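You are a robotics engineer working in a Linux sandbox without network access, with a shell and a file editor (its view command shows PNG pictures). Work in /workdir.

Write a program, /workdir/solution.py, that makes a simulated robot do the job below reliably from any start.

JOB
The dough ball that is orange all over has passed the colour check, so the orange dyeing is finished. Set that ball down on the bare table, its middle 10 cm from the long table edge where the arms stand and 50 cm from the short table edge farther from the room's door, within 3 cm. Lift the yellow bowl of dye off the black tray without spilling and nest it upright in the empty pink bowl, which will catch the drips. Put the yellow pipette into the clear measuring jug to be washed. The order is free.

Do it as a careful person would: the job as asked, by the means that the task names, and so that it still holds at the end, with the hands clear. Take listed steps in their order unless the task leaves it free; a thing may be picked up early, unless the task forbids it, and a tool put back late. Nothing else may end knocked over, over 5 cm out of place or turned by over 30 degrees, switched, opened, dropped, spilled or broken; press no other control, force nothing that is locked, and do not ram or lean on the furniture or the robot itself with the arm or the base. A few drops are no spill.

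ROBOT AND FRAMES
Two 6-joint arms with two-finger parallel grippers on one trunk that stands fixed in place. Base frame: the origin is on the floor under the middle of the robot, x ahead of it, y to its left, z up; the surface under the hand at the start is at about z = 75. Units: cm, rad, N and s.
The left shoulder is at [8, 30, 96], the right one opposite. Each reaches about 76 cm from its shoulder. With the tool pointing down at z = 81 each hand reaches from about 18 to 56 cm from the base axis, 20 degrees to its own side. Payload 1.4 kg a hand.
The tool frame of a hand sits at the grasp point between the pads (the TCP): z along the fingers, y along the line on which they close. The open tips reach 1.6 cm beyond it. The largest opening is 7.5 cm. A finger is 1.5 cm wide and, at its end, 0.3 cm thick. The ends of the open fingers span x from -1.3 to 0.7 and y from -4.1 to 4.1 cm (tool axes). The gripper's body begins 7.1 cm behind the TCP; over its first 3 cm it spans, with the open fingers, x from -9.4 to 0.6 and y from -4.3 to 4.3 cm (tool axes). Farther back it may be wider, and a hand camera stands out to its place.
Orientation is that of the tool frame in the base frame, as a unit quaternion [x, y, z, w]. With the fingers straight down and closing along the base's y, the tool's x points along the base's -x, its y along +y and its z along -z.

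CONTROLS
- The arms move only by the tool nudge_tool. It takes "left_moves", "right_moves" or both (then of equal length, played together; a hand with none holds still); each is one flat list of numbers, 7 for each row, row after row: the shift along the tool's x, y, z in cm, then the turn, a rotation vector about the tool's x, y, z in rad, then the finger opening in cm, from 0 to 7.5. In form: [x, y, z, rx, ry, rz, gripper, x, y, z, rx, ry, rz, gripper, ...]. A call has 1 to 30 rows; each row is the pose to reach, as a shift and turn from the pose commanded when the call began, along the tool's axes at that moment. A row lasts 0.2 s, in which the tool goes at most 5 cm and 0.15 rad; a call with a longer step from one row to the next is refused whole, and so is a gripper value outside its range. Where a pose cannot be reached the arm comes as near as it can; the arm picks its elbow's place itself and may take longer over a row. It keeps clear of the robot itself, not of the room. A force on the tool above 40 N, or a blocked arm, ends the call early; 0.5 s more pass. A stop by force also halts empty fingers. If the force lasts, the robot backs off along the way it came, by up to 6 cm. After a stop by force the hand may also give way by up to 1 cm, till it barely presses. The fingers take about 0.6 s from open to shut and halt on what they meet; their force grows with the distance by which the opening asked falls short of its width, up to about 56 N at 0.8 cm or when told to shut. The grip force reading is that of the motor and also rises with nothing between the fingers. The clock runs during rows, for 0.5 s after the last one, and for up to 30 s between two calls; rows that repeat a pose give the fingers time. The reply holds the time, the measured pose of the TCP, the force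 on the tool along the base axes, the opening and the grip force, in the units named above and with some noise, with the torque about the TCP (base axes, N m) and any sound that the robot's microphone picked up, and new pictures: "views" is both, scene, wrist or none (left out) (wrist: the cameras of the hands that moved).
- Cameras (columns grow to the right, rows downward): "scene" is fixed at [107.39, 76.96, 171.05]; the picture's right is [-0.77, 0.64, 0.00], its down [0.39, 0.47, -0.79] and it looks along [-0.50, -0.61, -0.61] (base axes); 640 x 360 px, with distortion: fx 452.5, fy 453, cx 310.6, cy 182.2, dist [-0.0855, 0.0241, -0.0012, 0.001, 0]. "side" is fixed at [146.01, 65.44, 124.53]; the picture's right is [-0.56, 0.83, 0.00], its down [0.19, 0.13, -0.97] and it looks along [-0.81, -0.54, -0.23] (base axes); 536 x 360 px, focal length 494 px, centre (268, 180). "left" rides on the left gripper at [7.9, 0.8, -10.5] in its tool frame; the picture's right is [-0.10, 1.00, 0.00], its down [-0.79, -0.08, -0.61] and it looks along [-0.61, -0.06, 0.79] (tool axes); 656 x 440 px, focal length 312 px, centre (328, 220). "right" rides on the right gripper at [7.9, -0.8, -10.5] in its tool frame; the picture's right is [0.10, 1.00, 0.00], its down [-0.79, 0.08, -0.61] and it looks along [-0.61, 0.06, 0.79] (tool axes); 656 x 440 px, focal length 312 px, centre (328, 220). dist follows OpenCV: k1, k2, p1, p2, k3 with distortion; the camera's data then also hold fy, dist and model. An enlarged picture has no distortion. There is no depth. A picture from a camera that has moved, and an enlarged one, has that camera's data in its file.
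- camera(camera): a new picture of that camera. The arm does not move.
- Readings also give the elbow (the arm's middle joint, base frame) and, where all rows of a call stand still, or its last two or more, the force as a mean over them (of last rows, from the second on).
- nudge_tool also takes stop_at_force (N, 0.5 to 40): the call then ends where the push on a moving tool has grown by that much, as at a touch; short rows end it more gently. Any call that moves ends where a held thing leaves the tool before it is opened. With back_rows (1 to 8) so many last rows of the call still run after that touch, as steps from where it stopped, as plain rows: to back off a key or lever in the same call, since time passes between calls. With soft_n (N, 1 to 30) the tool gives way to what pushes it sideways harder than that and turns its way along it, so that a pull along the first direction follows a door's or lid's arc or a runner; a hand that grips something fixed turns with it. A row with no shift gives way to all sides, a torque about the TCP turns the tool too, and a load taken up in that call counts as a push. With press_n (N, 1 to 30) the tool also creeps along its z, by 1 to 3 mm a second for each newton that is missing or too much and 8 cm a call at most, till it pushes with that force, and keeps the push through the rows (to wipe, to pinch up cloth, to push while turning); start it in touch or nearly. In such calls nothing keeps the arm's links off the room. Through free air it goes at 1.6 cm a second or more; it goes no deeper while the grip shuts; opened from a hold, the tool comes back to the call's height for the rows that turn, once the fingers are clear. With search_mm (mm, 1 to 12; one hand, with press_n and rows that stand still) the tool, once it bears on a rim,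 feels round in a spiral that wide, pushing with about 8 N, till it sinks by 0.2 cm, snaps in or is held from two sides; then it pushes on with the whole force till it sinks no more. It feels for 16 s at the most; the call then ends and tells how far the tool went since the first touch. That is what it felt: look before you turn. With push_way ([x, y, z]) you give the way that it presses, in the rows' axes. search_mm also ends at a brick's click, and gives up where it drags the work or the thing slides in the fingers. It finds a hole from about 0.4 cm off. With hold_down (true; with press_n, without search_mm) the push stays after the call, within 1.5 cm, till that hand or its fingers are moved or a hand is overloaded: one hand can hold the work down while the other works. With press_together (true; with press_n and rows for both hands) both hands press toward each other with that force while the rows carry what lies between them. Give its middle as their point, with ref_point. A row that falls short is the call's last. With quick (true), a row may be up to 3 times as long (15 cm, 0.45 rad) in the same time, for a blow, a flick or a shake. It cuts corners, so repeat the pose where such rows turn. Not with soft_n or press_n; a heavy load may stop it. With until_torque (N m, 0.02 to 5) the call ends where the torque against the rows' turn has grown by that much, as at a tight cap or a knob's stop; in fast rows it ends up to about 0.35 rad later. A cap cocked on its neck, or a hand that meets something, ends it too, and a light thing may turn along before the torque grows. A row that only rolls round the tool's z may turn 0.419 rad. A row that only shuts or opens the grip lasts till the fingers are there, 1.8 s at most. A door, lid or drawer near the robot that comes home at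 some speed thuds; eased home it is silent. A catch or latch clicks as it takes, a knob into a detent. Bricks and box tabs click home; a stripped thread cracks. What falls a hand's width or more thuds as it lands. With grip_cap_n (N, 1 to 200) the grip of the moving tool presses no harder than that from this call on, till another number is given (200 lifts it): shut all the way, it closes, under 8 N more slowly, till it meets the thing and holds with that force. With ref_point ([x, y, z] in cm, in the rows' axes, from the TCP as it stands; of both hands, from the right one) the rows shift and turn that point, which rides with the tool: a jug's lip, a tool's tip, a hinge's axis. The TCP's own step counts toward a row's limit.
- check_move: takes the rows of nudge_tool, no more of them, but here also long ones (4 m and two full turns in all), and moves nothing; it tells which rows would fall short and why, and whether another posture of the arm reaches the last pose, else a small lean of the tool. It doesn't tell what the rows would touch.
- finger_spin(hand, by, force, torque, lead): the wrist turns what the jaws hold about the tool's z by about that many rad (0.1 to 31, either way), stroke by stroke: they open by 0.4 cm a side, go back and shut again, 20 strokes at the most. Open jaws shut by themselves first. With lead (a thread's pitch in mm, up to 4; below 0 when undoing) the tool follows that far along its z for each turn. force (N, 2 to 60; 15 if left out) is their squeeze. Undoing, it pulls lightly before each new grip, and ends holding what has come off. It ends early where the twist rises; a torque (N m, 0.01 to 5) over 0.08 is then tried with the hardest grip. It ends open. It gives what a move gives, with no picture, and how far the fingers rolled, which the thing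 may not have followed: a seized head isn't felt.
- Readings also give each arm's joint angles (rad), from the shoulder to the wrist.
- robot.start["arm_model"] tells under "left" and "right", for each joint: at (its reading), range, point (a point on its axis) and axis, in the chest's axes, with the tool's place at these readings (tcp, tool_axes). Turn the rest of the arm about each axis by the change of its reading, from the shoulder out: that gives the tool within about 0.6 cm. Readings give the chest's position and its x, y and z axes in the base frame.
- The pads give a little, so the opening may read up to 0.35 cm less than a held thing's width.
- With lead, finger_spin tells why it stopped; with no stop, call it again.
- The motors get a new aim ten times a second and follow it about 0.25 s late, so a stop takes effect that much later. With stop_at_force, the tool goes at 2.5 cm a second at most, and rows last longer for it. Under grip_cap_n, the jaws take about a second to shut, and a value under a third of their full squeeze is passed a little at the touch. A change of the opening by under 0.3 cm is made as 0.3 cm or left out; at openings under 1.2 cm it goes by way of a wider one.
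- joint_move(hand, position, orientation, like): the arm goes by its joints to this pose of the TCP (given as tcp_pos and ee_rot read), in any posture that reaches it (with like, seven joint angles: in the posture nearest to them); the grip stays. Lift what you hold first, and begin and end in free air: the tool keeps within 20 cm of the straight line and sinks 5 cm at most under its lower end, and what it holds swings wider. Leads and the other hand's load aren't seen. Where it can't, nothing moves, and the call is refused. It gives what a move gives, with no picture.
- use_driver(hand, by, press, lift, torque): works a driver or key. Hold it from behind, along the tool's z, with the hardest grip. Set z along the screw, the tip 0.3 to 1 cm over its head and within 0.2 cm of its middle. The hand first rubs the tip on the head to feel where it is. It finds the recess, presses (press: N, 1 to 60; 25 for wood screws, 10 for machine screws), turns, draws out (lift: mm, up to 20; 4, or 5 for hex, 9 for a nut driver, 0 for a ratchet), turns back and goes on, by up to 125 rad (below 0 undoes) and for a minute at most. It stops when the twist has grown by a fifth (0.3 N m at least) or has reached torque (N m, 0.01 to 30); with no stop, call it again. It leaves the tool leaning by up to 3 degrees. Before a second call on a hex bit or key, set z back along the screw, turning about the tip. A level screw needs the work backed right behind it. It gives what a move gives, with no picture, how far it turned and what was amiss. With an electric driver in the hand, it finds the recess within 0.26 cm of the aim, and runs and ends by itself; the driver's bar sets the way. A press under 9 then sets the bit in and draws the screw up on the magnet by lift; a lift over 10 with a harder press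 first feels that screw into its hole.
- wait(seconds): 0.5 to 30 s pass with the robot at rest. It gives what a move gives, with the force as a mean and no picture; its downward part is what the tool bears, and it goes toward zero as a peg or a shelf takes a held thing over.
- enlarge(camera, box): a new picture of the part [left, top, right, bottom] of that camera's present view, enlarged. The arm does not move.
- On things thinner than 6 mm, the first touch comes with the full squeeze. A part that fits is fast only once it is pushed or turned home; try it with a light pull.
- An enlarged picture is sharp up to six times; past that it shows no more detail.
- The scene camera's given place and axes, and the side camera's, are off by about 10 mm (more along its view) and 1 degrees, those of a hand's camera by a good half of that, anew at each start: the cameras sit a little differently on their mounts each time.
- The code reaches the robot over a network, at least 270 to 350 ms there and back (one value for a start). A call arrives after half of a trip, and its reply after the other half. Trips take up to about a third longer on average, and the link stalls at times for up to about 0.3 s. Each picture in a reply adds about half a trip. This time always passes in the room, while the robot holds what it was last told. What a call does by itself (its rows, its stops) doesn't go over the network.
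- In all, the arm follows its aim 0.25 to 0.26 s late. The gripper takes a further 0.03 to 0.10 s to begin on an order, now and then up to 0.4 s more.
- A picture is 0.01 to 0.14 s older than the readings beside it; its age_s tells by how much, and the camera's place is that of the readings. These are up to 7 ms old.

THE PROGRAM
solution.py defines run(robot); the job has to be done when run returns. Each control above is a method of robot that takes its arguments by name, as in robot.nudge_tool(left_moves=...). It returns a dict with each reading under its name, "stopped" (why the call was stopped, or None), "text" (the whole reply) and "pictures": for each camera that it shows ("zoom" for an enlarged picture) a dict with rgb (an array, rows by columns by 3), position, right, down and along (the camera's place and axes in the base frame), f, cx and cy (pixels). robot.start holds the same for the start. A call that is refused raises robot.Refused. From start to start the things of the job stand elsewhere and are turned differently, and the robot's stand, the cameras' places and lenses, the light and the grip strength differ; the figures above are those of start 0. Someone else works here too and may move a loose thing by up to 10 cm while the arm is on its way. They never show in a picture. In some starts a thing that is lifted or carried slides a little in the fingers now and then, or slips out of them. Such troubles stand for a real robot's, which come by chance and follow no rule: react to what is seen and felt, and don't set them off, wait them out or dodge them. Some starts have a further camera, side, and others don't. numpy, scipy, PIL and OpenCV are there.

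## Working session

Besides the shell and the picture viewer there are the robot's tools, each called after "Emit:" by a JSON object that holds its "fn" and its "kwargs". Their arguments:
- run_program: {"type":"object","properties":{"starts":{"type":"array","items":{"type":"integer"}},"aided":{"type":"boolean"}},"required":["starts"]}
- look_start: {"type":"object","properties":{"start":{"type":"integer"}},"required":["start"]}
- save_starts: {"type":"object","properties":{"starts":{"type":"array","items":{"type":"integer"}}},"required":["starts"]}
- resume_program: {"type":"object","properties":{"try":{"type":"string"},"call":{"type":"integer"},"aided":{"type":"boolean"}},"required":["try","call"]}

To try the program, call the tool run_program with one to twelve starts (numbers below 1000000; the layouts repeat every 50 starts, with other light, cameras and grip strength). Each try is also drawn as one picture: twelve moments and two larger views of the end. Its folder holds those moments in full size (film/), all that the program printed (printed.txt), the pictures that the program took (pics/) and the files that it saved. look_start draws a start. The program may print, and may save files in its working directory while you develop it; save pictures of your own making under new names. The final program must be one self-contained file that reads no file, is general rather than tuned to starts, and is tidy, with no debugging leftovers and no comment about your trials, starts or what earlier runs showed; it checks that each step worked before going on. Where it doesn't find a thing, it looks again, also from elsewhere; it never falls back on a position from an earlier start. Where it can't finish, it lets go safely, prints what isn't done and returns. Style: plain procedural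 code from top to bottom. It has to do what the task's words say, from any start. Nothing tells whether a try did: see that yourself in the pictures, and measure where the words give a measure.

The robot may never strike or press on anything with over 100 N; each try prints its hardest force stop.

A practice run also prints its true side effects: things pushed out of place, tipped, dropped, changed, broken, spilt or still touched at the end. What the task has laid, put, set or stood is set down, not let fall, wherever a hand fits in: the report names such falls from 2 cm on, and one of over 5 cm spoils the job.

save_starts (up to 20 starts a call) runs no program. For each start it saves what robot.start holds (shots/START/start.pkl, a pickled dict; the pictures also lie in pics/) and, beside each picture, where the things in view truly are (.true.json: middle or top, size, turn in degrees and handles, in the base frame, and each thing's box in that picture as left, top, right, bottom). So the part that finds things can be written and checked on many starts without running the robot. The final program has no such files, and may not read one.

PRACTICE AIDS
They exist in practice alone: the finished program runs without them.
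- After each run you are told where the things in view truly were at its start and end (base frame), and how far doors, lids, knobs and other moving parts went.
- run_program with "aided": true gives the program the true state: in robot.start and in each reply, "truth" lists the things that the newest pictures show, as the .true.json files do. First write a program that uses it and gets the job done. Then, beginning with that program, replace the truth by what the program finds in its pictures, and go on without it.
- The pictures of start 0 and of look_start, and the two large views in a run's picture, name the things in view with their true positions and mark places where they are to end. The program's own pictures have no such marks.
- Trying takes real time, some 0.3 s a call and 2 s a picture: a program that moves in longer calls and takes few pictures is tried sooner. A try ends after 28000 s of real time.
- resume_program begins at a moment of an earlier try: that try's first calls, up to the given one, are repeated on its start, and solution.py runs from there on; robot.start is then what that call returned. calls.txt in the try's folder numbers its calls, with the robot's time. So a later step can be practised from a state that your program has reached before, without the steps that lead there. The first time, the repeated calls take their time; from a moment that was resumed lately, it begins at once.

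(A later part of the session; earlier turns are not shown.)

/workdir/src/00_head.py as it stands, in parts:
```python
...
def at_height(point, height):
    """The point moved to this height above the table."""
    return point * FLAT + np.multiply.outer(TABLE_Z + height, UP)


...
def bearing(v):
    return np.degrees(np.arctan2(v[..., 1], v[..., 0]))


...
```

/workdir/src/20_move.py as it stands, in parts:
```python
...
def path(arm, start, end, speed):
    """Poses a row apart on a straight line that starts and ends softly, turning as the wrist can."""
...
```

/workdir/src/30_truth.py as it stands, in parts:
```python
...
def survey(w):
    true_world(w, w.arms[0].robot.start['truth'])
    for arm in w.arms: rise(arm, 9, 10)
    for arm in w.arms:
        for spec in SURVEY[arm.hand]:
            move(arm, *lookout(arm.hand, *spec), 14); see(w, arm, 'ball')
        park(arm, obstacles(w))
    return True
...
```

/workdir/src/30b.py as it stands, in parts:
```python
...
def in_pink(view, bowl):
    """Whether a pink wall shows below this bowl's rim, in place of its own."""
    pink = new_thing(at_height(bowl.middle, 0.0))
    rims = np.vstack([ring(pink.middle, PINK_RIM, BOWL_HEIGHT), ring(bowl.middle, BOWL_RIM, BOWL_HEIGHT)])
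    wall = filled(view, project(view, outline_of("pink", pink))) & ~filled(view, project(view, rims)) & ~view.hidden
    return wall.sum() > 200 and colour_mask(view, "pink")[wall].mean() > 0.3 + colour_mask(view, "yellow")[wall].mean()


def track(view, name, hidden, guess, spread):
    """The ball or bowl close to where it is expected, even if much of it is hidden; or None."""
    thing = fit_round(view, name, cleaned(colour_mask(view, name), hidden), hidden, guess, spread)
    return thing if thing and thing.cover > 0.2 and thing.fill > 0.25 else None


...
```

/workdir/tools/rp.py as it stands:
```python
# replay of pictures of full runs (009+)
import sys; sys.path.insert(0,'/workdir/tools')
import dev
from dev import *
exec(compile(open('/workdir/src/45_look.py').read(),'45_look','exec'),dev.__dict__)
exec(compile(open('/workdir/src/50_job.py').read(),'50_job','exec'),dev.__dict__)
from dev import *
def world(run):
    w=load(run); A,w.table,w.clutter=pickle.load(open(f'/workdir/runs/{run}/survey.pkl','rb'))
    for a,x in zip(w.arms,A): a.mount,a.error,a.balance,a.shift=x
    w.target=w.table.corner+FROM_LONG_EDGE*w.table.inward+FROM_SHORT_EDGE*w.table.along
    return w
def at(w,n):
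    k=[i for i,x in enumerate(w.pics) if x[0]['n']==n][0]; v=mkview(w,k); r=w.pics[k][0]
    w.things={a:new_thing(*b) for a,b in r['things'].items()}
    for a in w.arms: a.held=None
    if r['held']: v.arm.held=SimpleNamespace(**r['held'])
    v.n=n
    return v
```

```bash
cd /workdir; cat src/10_kin.py; sed -n 1,110p src/30a.py
```

```text
# ---------------------------------------------------------------- the arms

SIDE = {"left": 1.0, "right": -1.0}
UPPER_ARM, FOREARM, WRIST_LINK = 26.4, 25.22, 7.38
HAND_LENGTH, HAND_OFFSET = 16.66, 4.33
SHOULDER_AHEAD, SHOULDER_Z = 2.0, 96.0
SHORTEST_STRETCH, LONGEST_STRETCH = 17.0, 51.2
FINGER_POINTS = 48


def arm_base(hand):
    return np.array([6.0, 30.0 * SIDE[hand], 0.0])


def heading_to(hand, point):
    return bearing(point - arm_base(hand))


def joints_of(hand, tcp, frame):
    """The six joint angles for these tool poses, and how far the arm has to stretch."""
    fingers = frame[..., 2]
    wrist = tcp - HAND_LENGTH * fingers - HAND_OFFSET * frame[..., 0] - arm_base(hand)
    swing = np.arctan2(wrist[..., 1], wrist[..., 0])
    ahead, aside = level(np.degrees(swing)), level(np.degrees(swing) + 90)
    link = np.arctan2(dot(fingers, ahead), -fingers[..., 2])
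    out = dot(wrist, ahead) - SHOULDER_AHEAD - WRIST_LINK * np.sin(link)
    high = wrist[..., 2] - SHOULDER_Z + WRIST_LINK * np.cos(link)
    stretch, rise = np.hypot(out, high), np.arctan2(high, out)
    s = np.clip(stretch, 5.0, UPPER_ARM + FOREARM - 0.01)
    upper = rise + np.arccos((s * s + UPPER_ARM ** 2 - FOREARM ** 2) / (2 * s * UPPER_ARM))
    fore = rise - np.arccos((s * s + FOREARM ** 2 - UPPER_ARM ** 2) / (2 * s * FOREARM))
    back = -np.cos(link)[..., None] * ahead - np.sin(link)[..., None] * UP
    yaw = np.arcsin(np.clip(dot(fingers, aside), -1, 1))
    roll = np.arctan2(dot(np.cross(back, frame[..., 0]), fingers), dot(back, frame[..., 0]))
    return np.degrees(np.stack([swing, upper, fore - upper, link - fore, yaw, roll], axis=-1)), stretch


def pose_of(hand, joints):
    """The tool pose at these joint angles."""
    upper, fore, link = np.radians(np.cumsum(joints[1:4]))
    frame = tool_frame(joints[0], np.degrees(link)) @ turn([-1, 0, 0], joints[4]) @ turn(UP, joints[5])
    out = SHOULDER_AHEAD + UPPER_ARM * np.cos(upper) + FOREARM * np.cos(fore) + WRIST_LINK * np.sin(link)
    high = SHOULDER_Z + UPPER_ARM * np.sin(upper) + FOREARM * np.sin(fore) - WRIST_LINK * np.cos(link)
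    wrist = arm_base(hand) + out * level(joints[0]) + high * UP
    return wrist + HAND_LENGTH * frame[:, 2] + HAND_OFFSET * frame[:, 0], frame


def reach_margin(arm, tcp, frame):
    """How far these poses are from the arm's limits, in about cm; below zero is out of reach."""
    joints, stretch = joints_of(arm.hand, tcp - arm.shift, frame)
    swing, _, _, pitch, yaw, roll = np.moveaxis(joints - arm.error, -1, 0)
    angles = np.min([75 - abs(swing), 86 - abs(pitch - 76), 80 - abs(yaw), 116 - abs(roll)], axis=0)
    return np.min([LONGEST_STRETCH - stretch, stretch - SHORTEST_STRETCH, angles / 3], axis=0)


def hand_outline(hand, opening):
    """Points on the fingers, then on the gripper's body and the camera, in tool axes."""
    points = []
    for z, thick, back in [(1.6, 0.3, -1.0), (0.6, 0.4, -1.3), (-0.4, 0.55, -1.6), (-1.4, 0.8, -2.1),
                           (-2.4, 1.15, -2.7), (-3.4, 1.5, -3.5), (-4.4, 1.85, -4.6), (-5.4, 2.15, -6.2)]:
        for side in (-1, 1):
            points += [(0.7, side * opening / 2, z), (0.7, side * (opening / 2 + thick), z),
                       (back, side * (opening / 2 + 0.6 * thick), z)]
    half = max(4.6, opening / 2 + 2.5)
    for z in (-6.5, -10.0):
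        points += [(x, y, z) for x in np.linspace(-9.4, 0.6, 6) for y in (-half, half)]
        points += [(x, y, z) for x in (-9.4, 0.6) for y in np.linspace(-half, half, 7)[1:-1]]
    for z in (-13.0, -17.0):
        points += [(-HAND_OFFSET + 3.2 * np.cos(a), 3.2 * np.sin(a), z) for a in np.arange(6) * np.pi / 3]
    y = 0.9 * SIDE[hand]
    points += [(x, y, -11.7) for x in (1.0, 3.0, 5.0, 7.0)]
    points += [(9.1 + dx, y + dy, -12.1 + dz) for dy in (-1.2, 1.2)
               for dx, dz in [(1.7, 0.2), (-1.7, -0.2), (-0.2, 1.7), (0.2, -1.7)]]
    return np.array(points)


def placed(points, tcp, frame):
    """Points given in tool axes, in the base frame for each of many poses."""
    return tcp[:, None] + np.einsum("nij,mj->nmi", frame, points)


def hand_points(hand, tcp, frame, opening):
    """The hand's outline and the wrist motor in the base frame, for many poses."""
    joints = joints_of(hand, tcp, frame)[0]
    wrist = tcp - HAND_LENGTH * frame[..., 2] - HAND_OFFSET * frame[..., 0]
    motor = np.array([(x, y, z) for x in (-6.5, -10.0) for y, z in [(0, 3.4), (2.9, 1.7), (-2.9, 1.7)]])
    return np.hstack([placed(hand_outline(hand, opening), tcp, frame),
                      placed(motor, wrist, tool_frame(joints[:, 0], joints[:, 1:4].sum(axis=1)))])


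def gap_to(things, points):
    """The least distance from each set of points to the things, up to 4 cm."""
    return np.minimum(things.query(points, distance_upper_bound=4.0)[0].min(axis=-1), 4.0)


def room(arm, tcp, frame, opening, things):
    """The least distance from the hand to the things, and from all but its fingers to the table."""
    points = hand_points(arm.hand, tcp, frame, opening)
    return np.minimum(gap_to(things, points), points[:, FINGER_POINTS:, 2].min(axis=1) - TABLE_Z - 0.5)


def ease_of(arm, poses, opening, things):
    """For many candidates, each a series of poses: the worst of reach margin and room."""
    ease = 1.5 * np.min([reach_margin(arm, tcp, frame) for tcp, frame in poses], axis=0)
    for tcp, frame in poses:
        alive = ease > 0
        if alive.any():
            ease[alive] = np.minimum(ease[alive], room(arm, tcp[alive], frame[alive], opening, things))
    return ease


# ---------------------------------------------------------------- the hand cameras

FINGERTIPS = np.array([[0.6, -3.9, 1.55], [0.6, 3.9, 1.55]])
JOINT_ERRORS = np.array([0.8, 0.8, 0.8, 4.0, 4.0, 4.0])
JOINT_DRIFTS = np.array([0.1, 0.15, 0.15, 0.15, 0.15, 0.15])
SHIFT = 0.2
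WOOD = np.array([1.58, 1.0, 0.65])


def view_of(arm, picture):
    """A picture of this hand's camera, with the arm's joints and the camera's place in tool axes."""
    start = arm.robot.start["pictures"][arm.hand]
    tcp, frame = read_pose(arm.robot.start, arm.hand)
    axes = Rotation.from_matrix(np.column_stack([start["right"], start["down"], start["along"]])).as_matrix()
    view = SimpleNamespace(arm=arm, joints=read_joints(arm) + arm.play, gap=finger_gap(arm),
                           eye=(start["position"] - tcp) @ frame, eye_axes=frame.T @ axes,
                           f=picture["f"], centre=np.array([picture["cx"], picture["cy"]]) - 0.5,
                           rgb=cv2.GaussianBlur(picture["rgb"].astype(np.float32) / 255, (0, 0), 0.8))
    return developed(view)


def developed(view):
    """Apply the arm's calibration to a view: its pose, its colours and the part that the hand hides."""
    aimed(view)
    rgb = view.rgb * view.arm.balance.astype(np.float32)
    only_red_clipped = (view.rgb[..., 0] > 0.97) & (view.rgb[..., 1] < 0.95)
    overlit_wood = only_red_clipped & (abs(rgb[..., 2] - 0.7 * rgb[..., 1]) < 0.1 * rgb[..., 1])
    rgb[overlit_wood, 0] = np.maximum(rgb[overlit_wood, 0], 1.47 * rgb[overlit_wood, 1])
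    view.hsv = cv2.cvtColor(rgb, cv2.COLOR_RGB2HSV)
    outline = project(view, view.tcp + hand_outline(view.arm.hand, view.gap)[:FINGER_POINTS + 22] @ view.frame.T)
    fingers = outline[:FINGER_POINTS].reshape(-1, 2, 3, 2)
    hand = np.any([filled(view, part) for part in (fingers[:, 0], fingers[:, 1], outline[FINGER_POINTS:])], axis=0)
    view.hidden = grown(hand, 5) | grown(grown(hand, 16) & (view.hsv[..., 1] < 0.5) & (view.hsv[..., 2] < 0.3), 1)
    return view


def aimed(view, drift=0.0):
    view.tcp, view.frame = true_pose(view.arm, view.joints + drift)
    view.position = view.tcp + view.frame @ (view.eye + view.arm.mount)
    view.axes = view.frame @ view.eye_axes
    return view


def look(arm):
    return view_of(arm, arm.robot.camera(camera=arm.hand)["pictures"][arm.hand])


def project(view, points):
    local = (points - view.position) @ view.axes
    return view.centre + view.f * local[..., :2] / np.maximum(local[..., 2:], 1e-3)


def rays(view, pixels):
    flat = (pixels - view.centre) / view.f
    return unit(np.concatenate([flat, np.ones_like(flat[..., :1])], axis=-1) @ view.axes.T)


def on_plane(view, pixels, height):
    """Where the rays through these pixels come down to this height above the table."""
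    along = rays(view, pixels)
    return view.position + along * (TABLE_Z + height - view.position[2]) / np.minimum(along[..., 2:], -1e-3)


def sample(view, image, points):
    """The image's values where these points show; NaN outside the picture."""
    pixels = project(view, points).astype(np.float32).reshape(-1, points.shape[-2], 2)
    values = cv2.remap(image.astype(np.float32), pixels, None, cv2.INTER_LINEAR, borderValue=np.nan)
    return values.reshape(points.shape[:-1])


def plan_grid(step, height):
    """Points that cover the room before the robot, as a map with rows along x."""
    x, y = np.meshgrid(np.arange(28, 88, step), np.arange(-90, 62, step), indexing="ij")
    return np.stack([x, y, np.full(x.shape, TABLE_Z + height)], axis=-1)


def disc(radius):
    return cv2.getStructuringElement(cv2.MORPH_ELLIPSE, (2 * int(radius) + 1,) * 2)


def grown(mask, radius):
    return cv2.dilate(mask.astype(np.uint8), disc(radius)) > 0


def shrunk(mask, radius):
    return ~grown(~mask, radius)


def filled(view, pixels):
    """The mask of these pixels' convex hull."""
    hull = cv2.convexHull(np.round(np.clip(pixels, -5000, 5000)).reshape(-1, 2).astype(np.int32))
    return cv2.fillConvexPoly(np.zeros(view.rgb.shape[:2], np.uint8), hull, 1) > 0


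def blobs(mask, least):
    """The mask's connected parts of at least this many pixels, the largest first."""
    _, labels, stats, _ = cv2.connectedComponentsWithStats(mask.astype(np.uint8))
    return [labels == i for i in np.argsort(-stats[:, cv2.CC_STAT_AREA]) if i and stats[i, cv2.CC_STAT_AREA] >= least]


def coloured(view, hues, saturations, least_value):
    hue, saturation, value = np.moveaxis(view.hsv, -1, 0)
    return (((hue - hues[0]) % 360 < hues[1] - hues[0]) & (saturation > saturations[0])
            & (saturation <= saturations[1]) & (value > least_value))


def wooden(view):
    return coloured(view, (8, 34), (0.3, 0.82), 0.12)
```

```bash
cd /workdir; ls runs | awk -F_ '{print $1}' | uniq -c | tail -14 | tr '\n' ' '; cat > tools/t_tilt.py <<'E'
import sys; sys.path.insert(0,'/workdir/tools')
from rp import *
for d in sorted(x for a in sys.argv[1:] for x in glob.glob('/workdir/runs/%s*'%a)):
    run=os.path.basename(d)
    if not os.path.exists(d+'/survey.pkl'): continue
    w=world(run)
    for r,c,p,f in w.pics:
        if not r['chain'].endswith('bowl_done'): continue
        v=at(w,r['n']); Y=[t for t in v.all if t['name']=='plastic bowl' and t['size'][0]>11.75 and t['centre'][1]<55]; P=[t for t in v.all if t['name']=='plastic bowl' and t['size'][0]<11.75 and t['centre'][1]<55]
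        if not Y or not P: continue
        Y=Y[0];P=P[0]; out=[]
        for spread in [(2.0,0.5,5.0),(2.0,0.7,10.0)]:
            u=track(v,'yellow',v.hidden,at_height(w.things['yellow'].middle,NESTED_RISE),spread)
            out.append('None' if not u else 'tilt %4.1f@%4.0f c%s cov %.2f %d'%(np.degrees(np.arccos(u.up[2])),bearing(u.up),(u.middle+2.75*u.up-Y['centre']).round(1),u.cover,in_pink(v,u)))
        print(run,r['n'],c[0],'true',Y.get('tilt',0),'z',Y['centre'][2],'off',(np.array(Y['centre'])-P['centre'])[:2].round(1),'|',' | '.join(out))
E
python3 tools/t_tilt.py 039 038 2>&1 | tail -60
```

```text
      1 026       1 027      12 028       1 029       1 030       1 031      12 032       1 033       1 034       1 035       4 036       1 037       6 038       1 039 038_start56 94 l true 12 z 80.4 off [-0.1  0.2] | tilt  9.9@ -70 c[ 0.6 -0.1 -0.5] cov 0.83 1 | tilt 10.8@ -66 c[ 0.5 -0.1 -0.3] cov 0.83 1
038_start68 95 l true 13 z 80.4 off [-0.1  0.2] | tilt 12.5@ -58 c[ 0.3 -0.3 -0.3] cov 0.83 1 | tilt 13.1@ -56 c[ 0.2 -0.2 -0.1] cov 0.83 1
038_start68 98 r true 13 z 80.4 off [-0.1  0.2] | tilt  9.4@ -50 c[ 0.8  1.1 -0.1] cov 0.78 1 | tilt 10.6@ -53 c[0.4 0.6 0.2] cov 0.78 1
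038_start68 157 l true 13 z 80.4 off [0.  0.2] | tilt 12.4@ -73 c[ 0.2 -0.2 -0.2] cov 0.83 1 | tilt 13.0@ -71 c[ 0.1 -0.2  0. ] cov 0.83 1
038_start68 160 r true 13 z 80.4 off [0.  0.2] | tilt 10.6@ -73 c[0.5 0.7 0.1] cov 0.72 1 | tilt 11.0@ -74 c[0.3 0.4 0.3] cov 0.72 1
038_start68 223 l true 12 z 80.5 off [0.  0.2] | tilt 12.5@ -58 c[ 0.2 -0.2 -0.2] cov 0.83 1 | tilt 13.3@ -56 c[ 0.1 -0.2  0. ] cov 0.83 1
038_start68 226 r true 12 z 80.5 off [0.  0.2] | tilt  7.4@ -29 c[ 1.5  2.2 -0.4] cov 0.72 1 | tilt 11.0@ -55 c[0.4 0.5 0.2] cov 0.72 1
038_start75 80 l true 0 z 79.3 off [0. 0.] | tilt  0.9@ 143 c[ 0.1 -0.2 -0.3] cov 0.72 1 | tilt  1.0@ 145 c[ 0.2 -0.2 -0.3] cov 0.72 1
038_start75 133 l true 13 z 80.6 off [0.  0.2] | tilt 12.5@ -72 c[ 0.4 -0.2 -0.6] cov 0.83 1 | tilt 12.8@ -70 c[ 0.3 -0.2 -0.5] cov 0.83 1
038_start75 136 r true 13 z 80.6 off [0.  0.2] | tilt 13.3@ -71 c[-0.1  1.  -0. ] cov 0.72 1 | tilt 13.6@ -68 c[-0.3  0.7  0.2] cov 0.72 1
038_start75 171 l true 0 z 79.3 off [0. 0.] | tilt  0.9@ 132 c[ 0.1 -0.2 -0.3] cov 0.72 1 | tilt  0.9@ 132 c[ 0.1 -0.2 -0.3] cov 0.72 1
038_start75 226 l true 14 z 80.6 off [0.  0.3] | tilt 12.1@ -76 c[ 0.4 -0.2 -0.7] cov 0.78 1 | tilt 12.4@ -74 c[ 0.3 -0.2 -0.6] cov 0.83 1
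038_start75 229 r true 14 z 80.6 off [0.  0.3] | tilt 13.6@ -75 c[ 0.  1. -0.] cov 0.72 1 | tilt 14.3@ -77 c[-0.2  0.7  0.2] cov 0.72 1
038_start75 260 l true 0 z 79.3 off [0. 0.] | tilt  1.0@  81 c[ 0.  -0.2 -0.2] cov 0.72 1 | tilt  1.0@  83 c[ 0.  -0.2 -0.2] cov 0.72 1
038_start75 313 l true 7 z 79.9 off [0.  0.1] | tilt  5.5@ -68 c[ 0.3 -0.2 -0.5] cov 0.72 1 | tilt  6.3@ -64 c[ 0.3 -0.2 -0.4] cov 0.72 1
038_start79 85 l true 11 z 80.3 off [-0.1  0. ] | tilt  9.6@ -40 c[ 0.3  0.2 -0.4] cov 0.78 1 | tilt 10.3@ -39 c[ 0.2  0.1 -0.2] cov 0.78 1
038_start79 136 l true 0 z 79.3 off [0. 0.] | tilt  0.8@ 110 c[0. 0. 0.] cov 0.72 1 | tilt  0.8@ 110 c[0. 0. 0.] cov 0.72 1
038_start79 190 l true 12 z 80.5 off [-0.2  0.1] | tilt 10.9@ -44 c[ 0.3  0.2 -0.5] cov 0.89 1 | tilt 11.2@ -43 c[ 0.2  0.2 -0.3] cov 0.89 1
038_start79 244 l true 0 z 79.3 off [0. 0.] | tilt  0.2@   7 c[-0.1  0.1 -0. ] cov 0.72 1 | tilt  0.2@   2 c[-0.1  0.1 -0. ] cov 0.72 1
038_start83 94 l true 0 z 79.3 off [0. 0.] | tilt  0.6@  50 c[ 0. -0. -0.] cov 0.72 1 | tilt  0.6@  49 c[ 0. -0. -0.] cov 0.72 1
038_start85 96 l true 13 z 80.4 off [-0.1  0.2] | tilt 12.8@ -62 c[ 0.3 -0.1 -0.2] cov 0.83 1 | tilt 13.3@ -61 c[ 0.2 -0.1 -0. ] cov 0.83 1
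038_start85 99 r true 13 z 80.4 off [-0.1  0.2] | tilt 12.7@ -69 c[0.3 0.5 0.2] cov 0.72 1 | tilt 12.7@ -68 c[0.2 0.3 0.4] cov 0.72 1
038_start85 135 l true 0 z 79.3 off [0. 0.] | tilt  0.8@  10 c[-0.1 -0.2  0.1] cov 0.67 1 | tilt  0.9@   5 c[-0.1 -0.2  0.1] cov 0.67 1
038_start85 192 l true 0 z 79.3 off [0. 0.] | tilt  1.9@  12 c[-0.5 -0.1  0.3] cov 0.72 1 | tilt  2.1@  12 c[-0.5 -0.1  0.3] cov 0.72 1
038_start85 245 l true 0 z 79.3 off [0. 0.] | tilt  0.8@ 109 c[-0.  -0.4  0. ] cov 0.72 1 | tilt  0.8@ 110 c[-0.  -0.4  0. ] cov 0.72 1
038_start85 303 l true 0 z 79.3 off [0. 0.] | tilt  0.6@  13 c[-0.1 -0.2  0.1] cov 0.72 1 | tilt  0.6@   5 c[-0.1 -0.2  0.2] cov 0.72 1
038_start85 361 l true 0 z 79.3 off [0. 0.] | tilt  1.5@ 142 c[ 0.  -0.2 -0.1] cov 0.72 1 | tilt  1.6@ 144 c[ 0.  -0.3 -0.1] cov 0.72 1
```

```bash
cd /workdir; grep -h "out of reach" runs/*/log.txt | cut -c1-330 | sed 's/handle_//' | tail -24; grep -l "out of reach" runs/0[23]*/log.txt | tr '\n' ' '
```

```text
112 328.9 l _run><lambda>>unnest>set_down>travel 10 [66.2 15.4 85.1] D50.1 t37 r-42 F [-8  1 -2] gap 0.4 55.2  ['left hand out of reach, approached as far as the arm can: row 1 (row 1: the arm would meet the other arm; short by 0.3 cm and 0.017 rad)']
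113 330.0 l _run><lambda>>unnest>set_down>settle>settle>move 11 [66.2 15.4 85.1] D50.1 t37 r-42 F [-8  2 -2] gap 0.4 55.3  ['left hand out of reach, approached as far as the arm can: row 1 (row 1: the arm would meet the other arm; short by 2.4 cm and 0.07 rad)']
114 331.5 l _run><lambda>>unnest>set_down>settle>settle 5 [66.2 15.2 85.1] D50.1 t37 r-42 F [-2  1 -1] gap 0.4 55.2  ['left hand out of reach, approached as far as the arm can: row 3 (row 3: the arm would meet the other arm; short by 0.5 cm and 0.017 rad)']
115 332.8 l _run><lambda>>unnest>set_down>settle>settle 4 [66.2 15.2 85.1] D50.1 t37 r-42 F [-3  1 -1] gap 0.4 55.2  ['left hand out of reach, approached as far as the arm can: row 2 (row 2: the arm would meet the other arm; short by 0.5 cm and 0.017 rad)']
116 334.0 l _run><lambda>>unnest>set_down>settle>settle 4 [66.2 15.2 85.1] D50.1 t37 r-42 F [-4  2 -2] gap 0.4 55.0  ['left hand out of reach, approached as far as the arm can: row 2 (row 2: the arm would meet the other arm; short by 0.5 cm and 0.017 rad)']
117 335.3 l _run><lambda>>unnest>set_down>move 23 [66.2 15.2 85.1] D50.1 t37 r-42 F [-4  1 -2] gap 0.4 54.5  ['left hand out of reach, approached as far as the arm can: row 2 (row 2: the arm would meet the other arm; short by 4.9 cm and 0.017 rad)']
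174 490.1 l _run><lambda>>unnest>set_down>travel 11 [66.3 15.2 86.6] D49.9 t40 r-41 F [-8  3 -3] gap 0.25 54.4  ['left hand out of reach, approached as far as the arm can: row 2 (row 2: the arm would meet the other arm; short by 0.7 cm and 0.017 rad)']
175 491.1 l _run><lambda>>unnest>set_down>settle>settle>move 13 [66.3 15.2 86.6] D49.9 t40 r-41 F [-8  3 -2] gap 0.25 54.8  ['left hand out of reach, approached as far as the arm can: row 1 (row 1: the arm would meet the other arm; short by 3.6 cm and 0.052 rad)']
176 492.4 l _run><lambda>>unnest>set_down>settle>settle 5 [66.3 15.  86.5] D49.9 t40 r-41 F [-5  2 -2] gap 0.25 55.1  ['left hand out of reach, approached as far as the arm can: row 2 (row 2: the arm would meet the other arm; short by 0.4 cm and 0.0 rad)']
177 493.7 l _run><lambda>>unnest>set_down>settle>settle 6 [66.3 15.  86.5] D49.9 t40 r-41 F [-5  2 -2] gap 0.25 55.1  ['left hand out of reach, approached as far as the arm can: row 2 (row 2: the arm would meet the other arm; short by 0.5 cm and 0.0 rad)']
178 494.9 l _run><lambda>>unnest>set_down>settle>settle 5 [66.3 15.  86.5] D49.9 t40 r-41 F [-4  1 -2] gap 0.25 54.8  ['left hand out of reach, approached as far as the arm can: row 2 (row 2: the arm would meet the other arm; short by 0.6 cm and 0.0 rad)']
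179 496.4 l _run><lambda>>unnest>set_down>move 28 [66.8 14.8 86.8] D49.9 t41 r-41 F [-2  1 -1] gap 0.25 55.2  ['left hand out of reach, approached as far as the arm can: row 3 (row 3: the arm would meet the other arm; short by 3.7 cm and 0.017 rad)']
242 665.4 l _run><lambda>>unnest>set_down>travel 30 [65.1 15.7 86.7] D49.9 t36 r-48 F [ 8 -2 -2] gap 0.31 54.9  ['left hand out of reach, approached as far as the arm can: row 30 (row 30: the arm would meet the other arm; short by 0.4 cm and 0.017 rad)']
243 666.5 l _run><lambda>>unnest>set_down>travel 11 [65.1 15.7 86.6] D49.9 t36 r-48 F [-1  0 -1] gap 0.31 55.0  ['left hand out of reach, approached as far as the arm can: row 1 (row 1: the arm would meet the other arm; short by 1.0 cm and 0.035 rad)']
244 667.5 l _run><lambda>>unnest>set_down>settle>settle>move 14 [65.1 15.7 86.6] D49.9 t36 r-48 F [-1  0 -2] gap 0.31 55.5  ['left hand out of reach, approached as far as the arm can: row 1 (row 1: the arm would meet the other arm; short by 2.8 cm and 0.07 rad)']
245 668.8 l _run><lambda>>unnest>set_down>settle>settle 5 [65.1 15.7 86.6] D49.9 t36 r-48 F [-1  1 -1] gap 0.31 55.5  ['left hand out of reach, approached as far as the arm can: row 2 (row 2: the arm would meet the other arm; short by 0.5 cm and 0.017 rad)']
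246 670.1 l _run><lambda>>unnest>set_down>settle>settle 5 [65.1 15.7 86.6] D49.9 t36 r-48 F [-1  0 -1] gap 0.31 55.2  ['left hand out of reach, approached as far as the arm can: row 2 (row 2: the arm would meet the other arm; short by 0.4 cm and 0.017 rad)']
247 671.4 l _run><lambda>>unnest>set_down>settle>settle 5 [65.1 15.7 86.6] D49.9 t36 r-48 F [ 0  0 -1] gap 0.31 55.4  ['left hand out of reach, approached as far as the arm can: row 2 (row 2: the arm would meet the other arm; short by 0.5 cm and 0.017 rad)']
248 672.8 r _run>free_hands>make_way>park>travel 29 [35.3  8.2 99.4] D49.7 t21 r-3 F [-2 -2 -1] gap 7.5 0.0  ['right hand out of reach, approached as far as the arm can: row 1 (row 1: the arm would meet the other arm; short by 1.0 cm and 0.035 rad)']
187 527.6 l _run>bowl>nest_bowl>let_bowl_in>RELEASE>set_fingers 3 [48.  24.2 83.8] D31.9 t37 r-30 F [-1 -1  1] gap 3.01 0.0  ["left hand out of reach, approached as far as the arm can: row 1 (row 1: the arm can't take that pose from this posture; short by 0.0 cm and 0.07 rad)"]
210 586.1 l _run><lambda>>unnest>set_down>back_off>set_fingers 5 [61.8  7.7 81.9] D46.0 t34 r103 F [0 0 0] gap 3.0 0.1  ["left hand out of reach, approached as far as the arm can: row 1 (row 1: the arm can't take that pose from this posture; short by 0.0 cm and 0.07 rad)"]
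266 733.5 l _run><lambda>>unnest>set_down>back_off>set_fingers 5 [61.5  7.3 82. ] D47.2 t28 r100 F [-1  0  0] gap 3.02 0.0  ["left hand out of reach, approached as far as the arm can: row 1 (row 1: the arm can't take that pose from this posture; short by 0.0 cm and 0.07 rad)"]
324 885.3 l _run><lambda>>unnest>set_down>back_off>set_fingers 5 [61.6  7.4 81.9] D47.1 t28 r101 F [ 0 -1  0] gap 2.98 0.0  ["left hand out of reach, approached as far as the arm can: row 1 (row 1: the arm can't take that pose from this posture; short by 0.0 cm and 0.07 rad)"]
386 1054.4 l _run>free_hands>set_down>back_off>set_fingers 5 [40.  26.7 82.5] D26.7 t34 r69 F [0 0 0] gap 3.0 0.2  ["left hand out of reach, approached as far as the arm can: row 1 (row 1: the arm can't take that pose from this posture; short by 0.0 cm and 0.07 rad)"]
runs/038_start68/log.txt runs/038_start85/log.txt 
```

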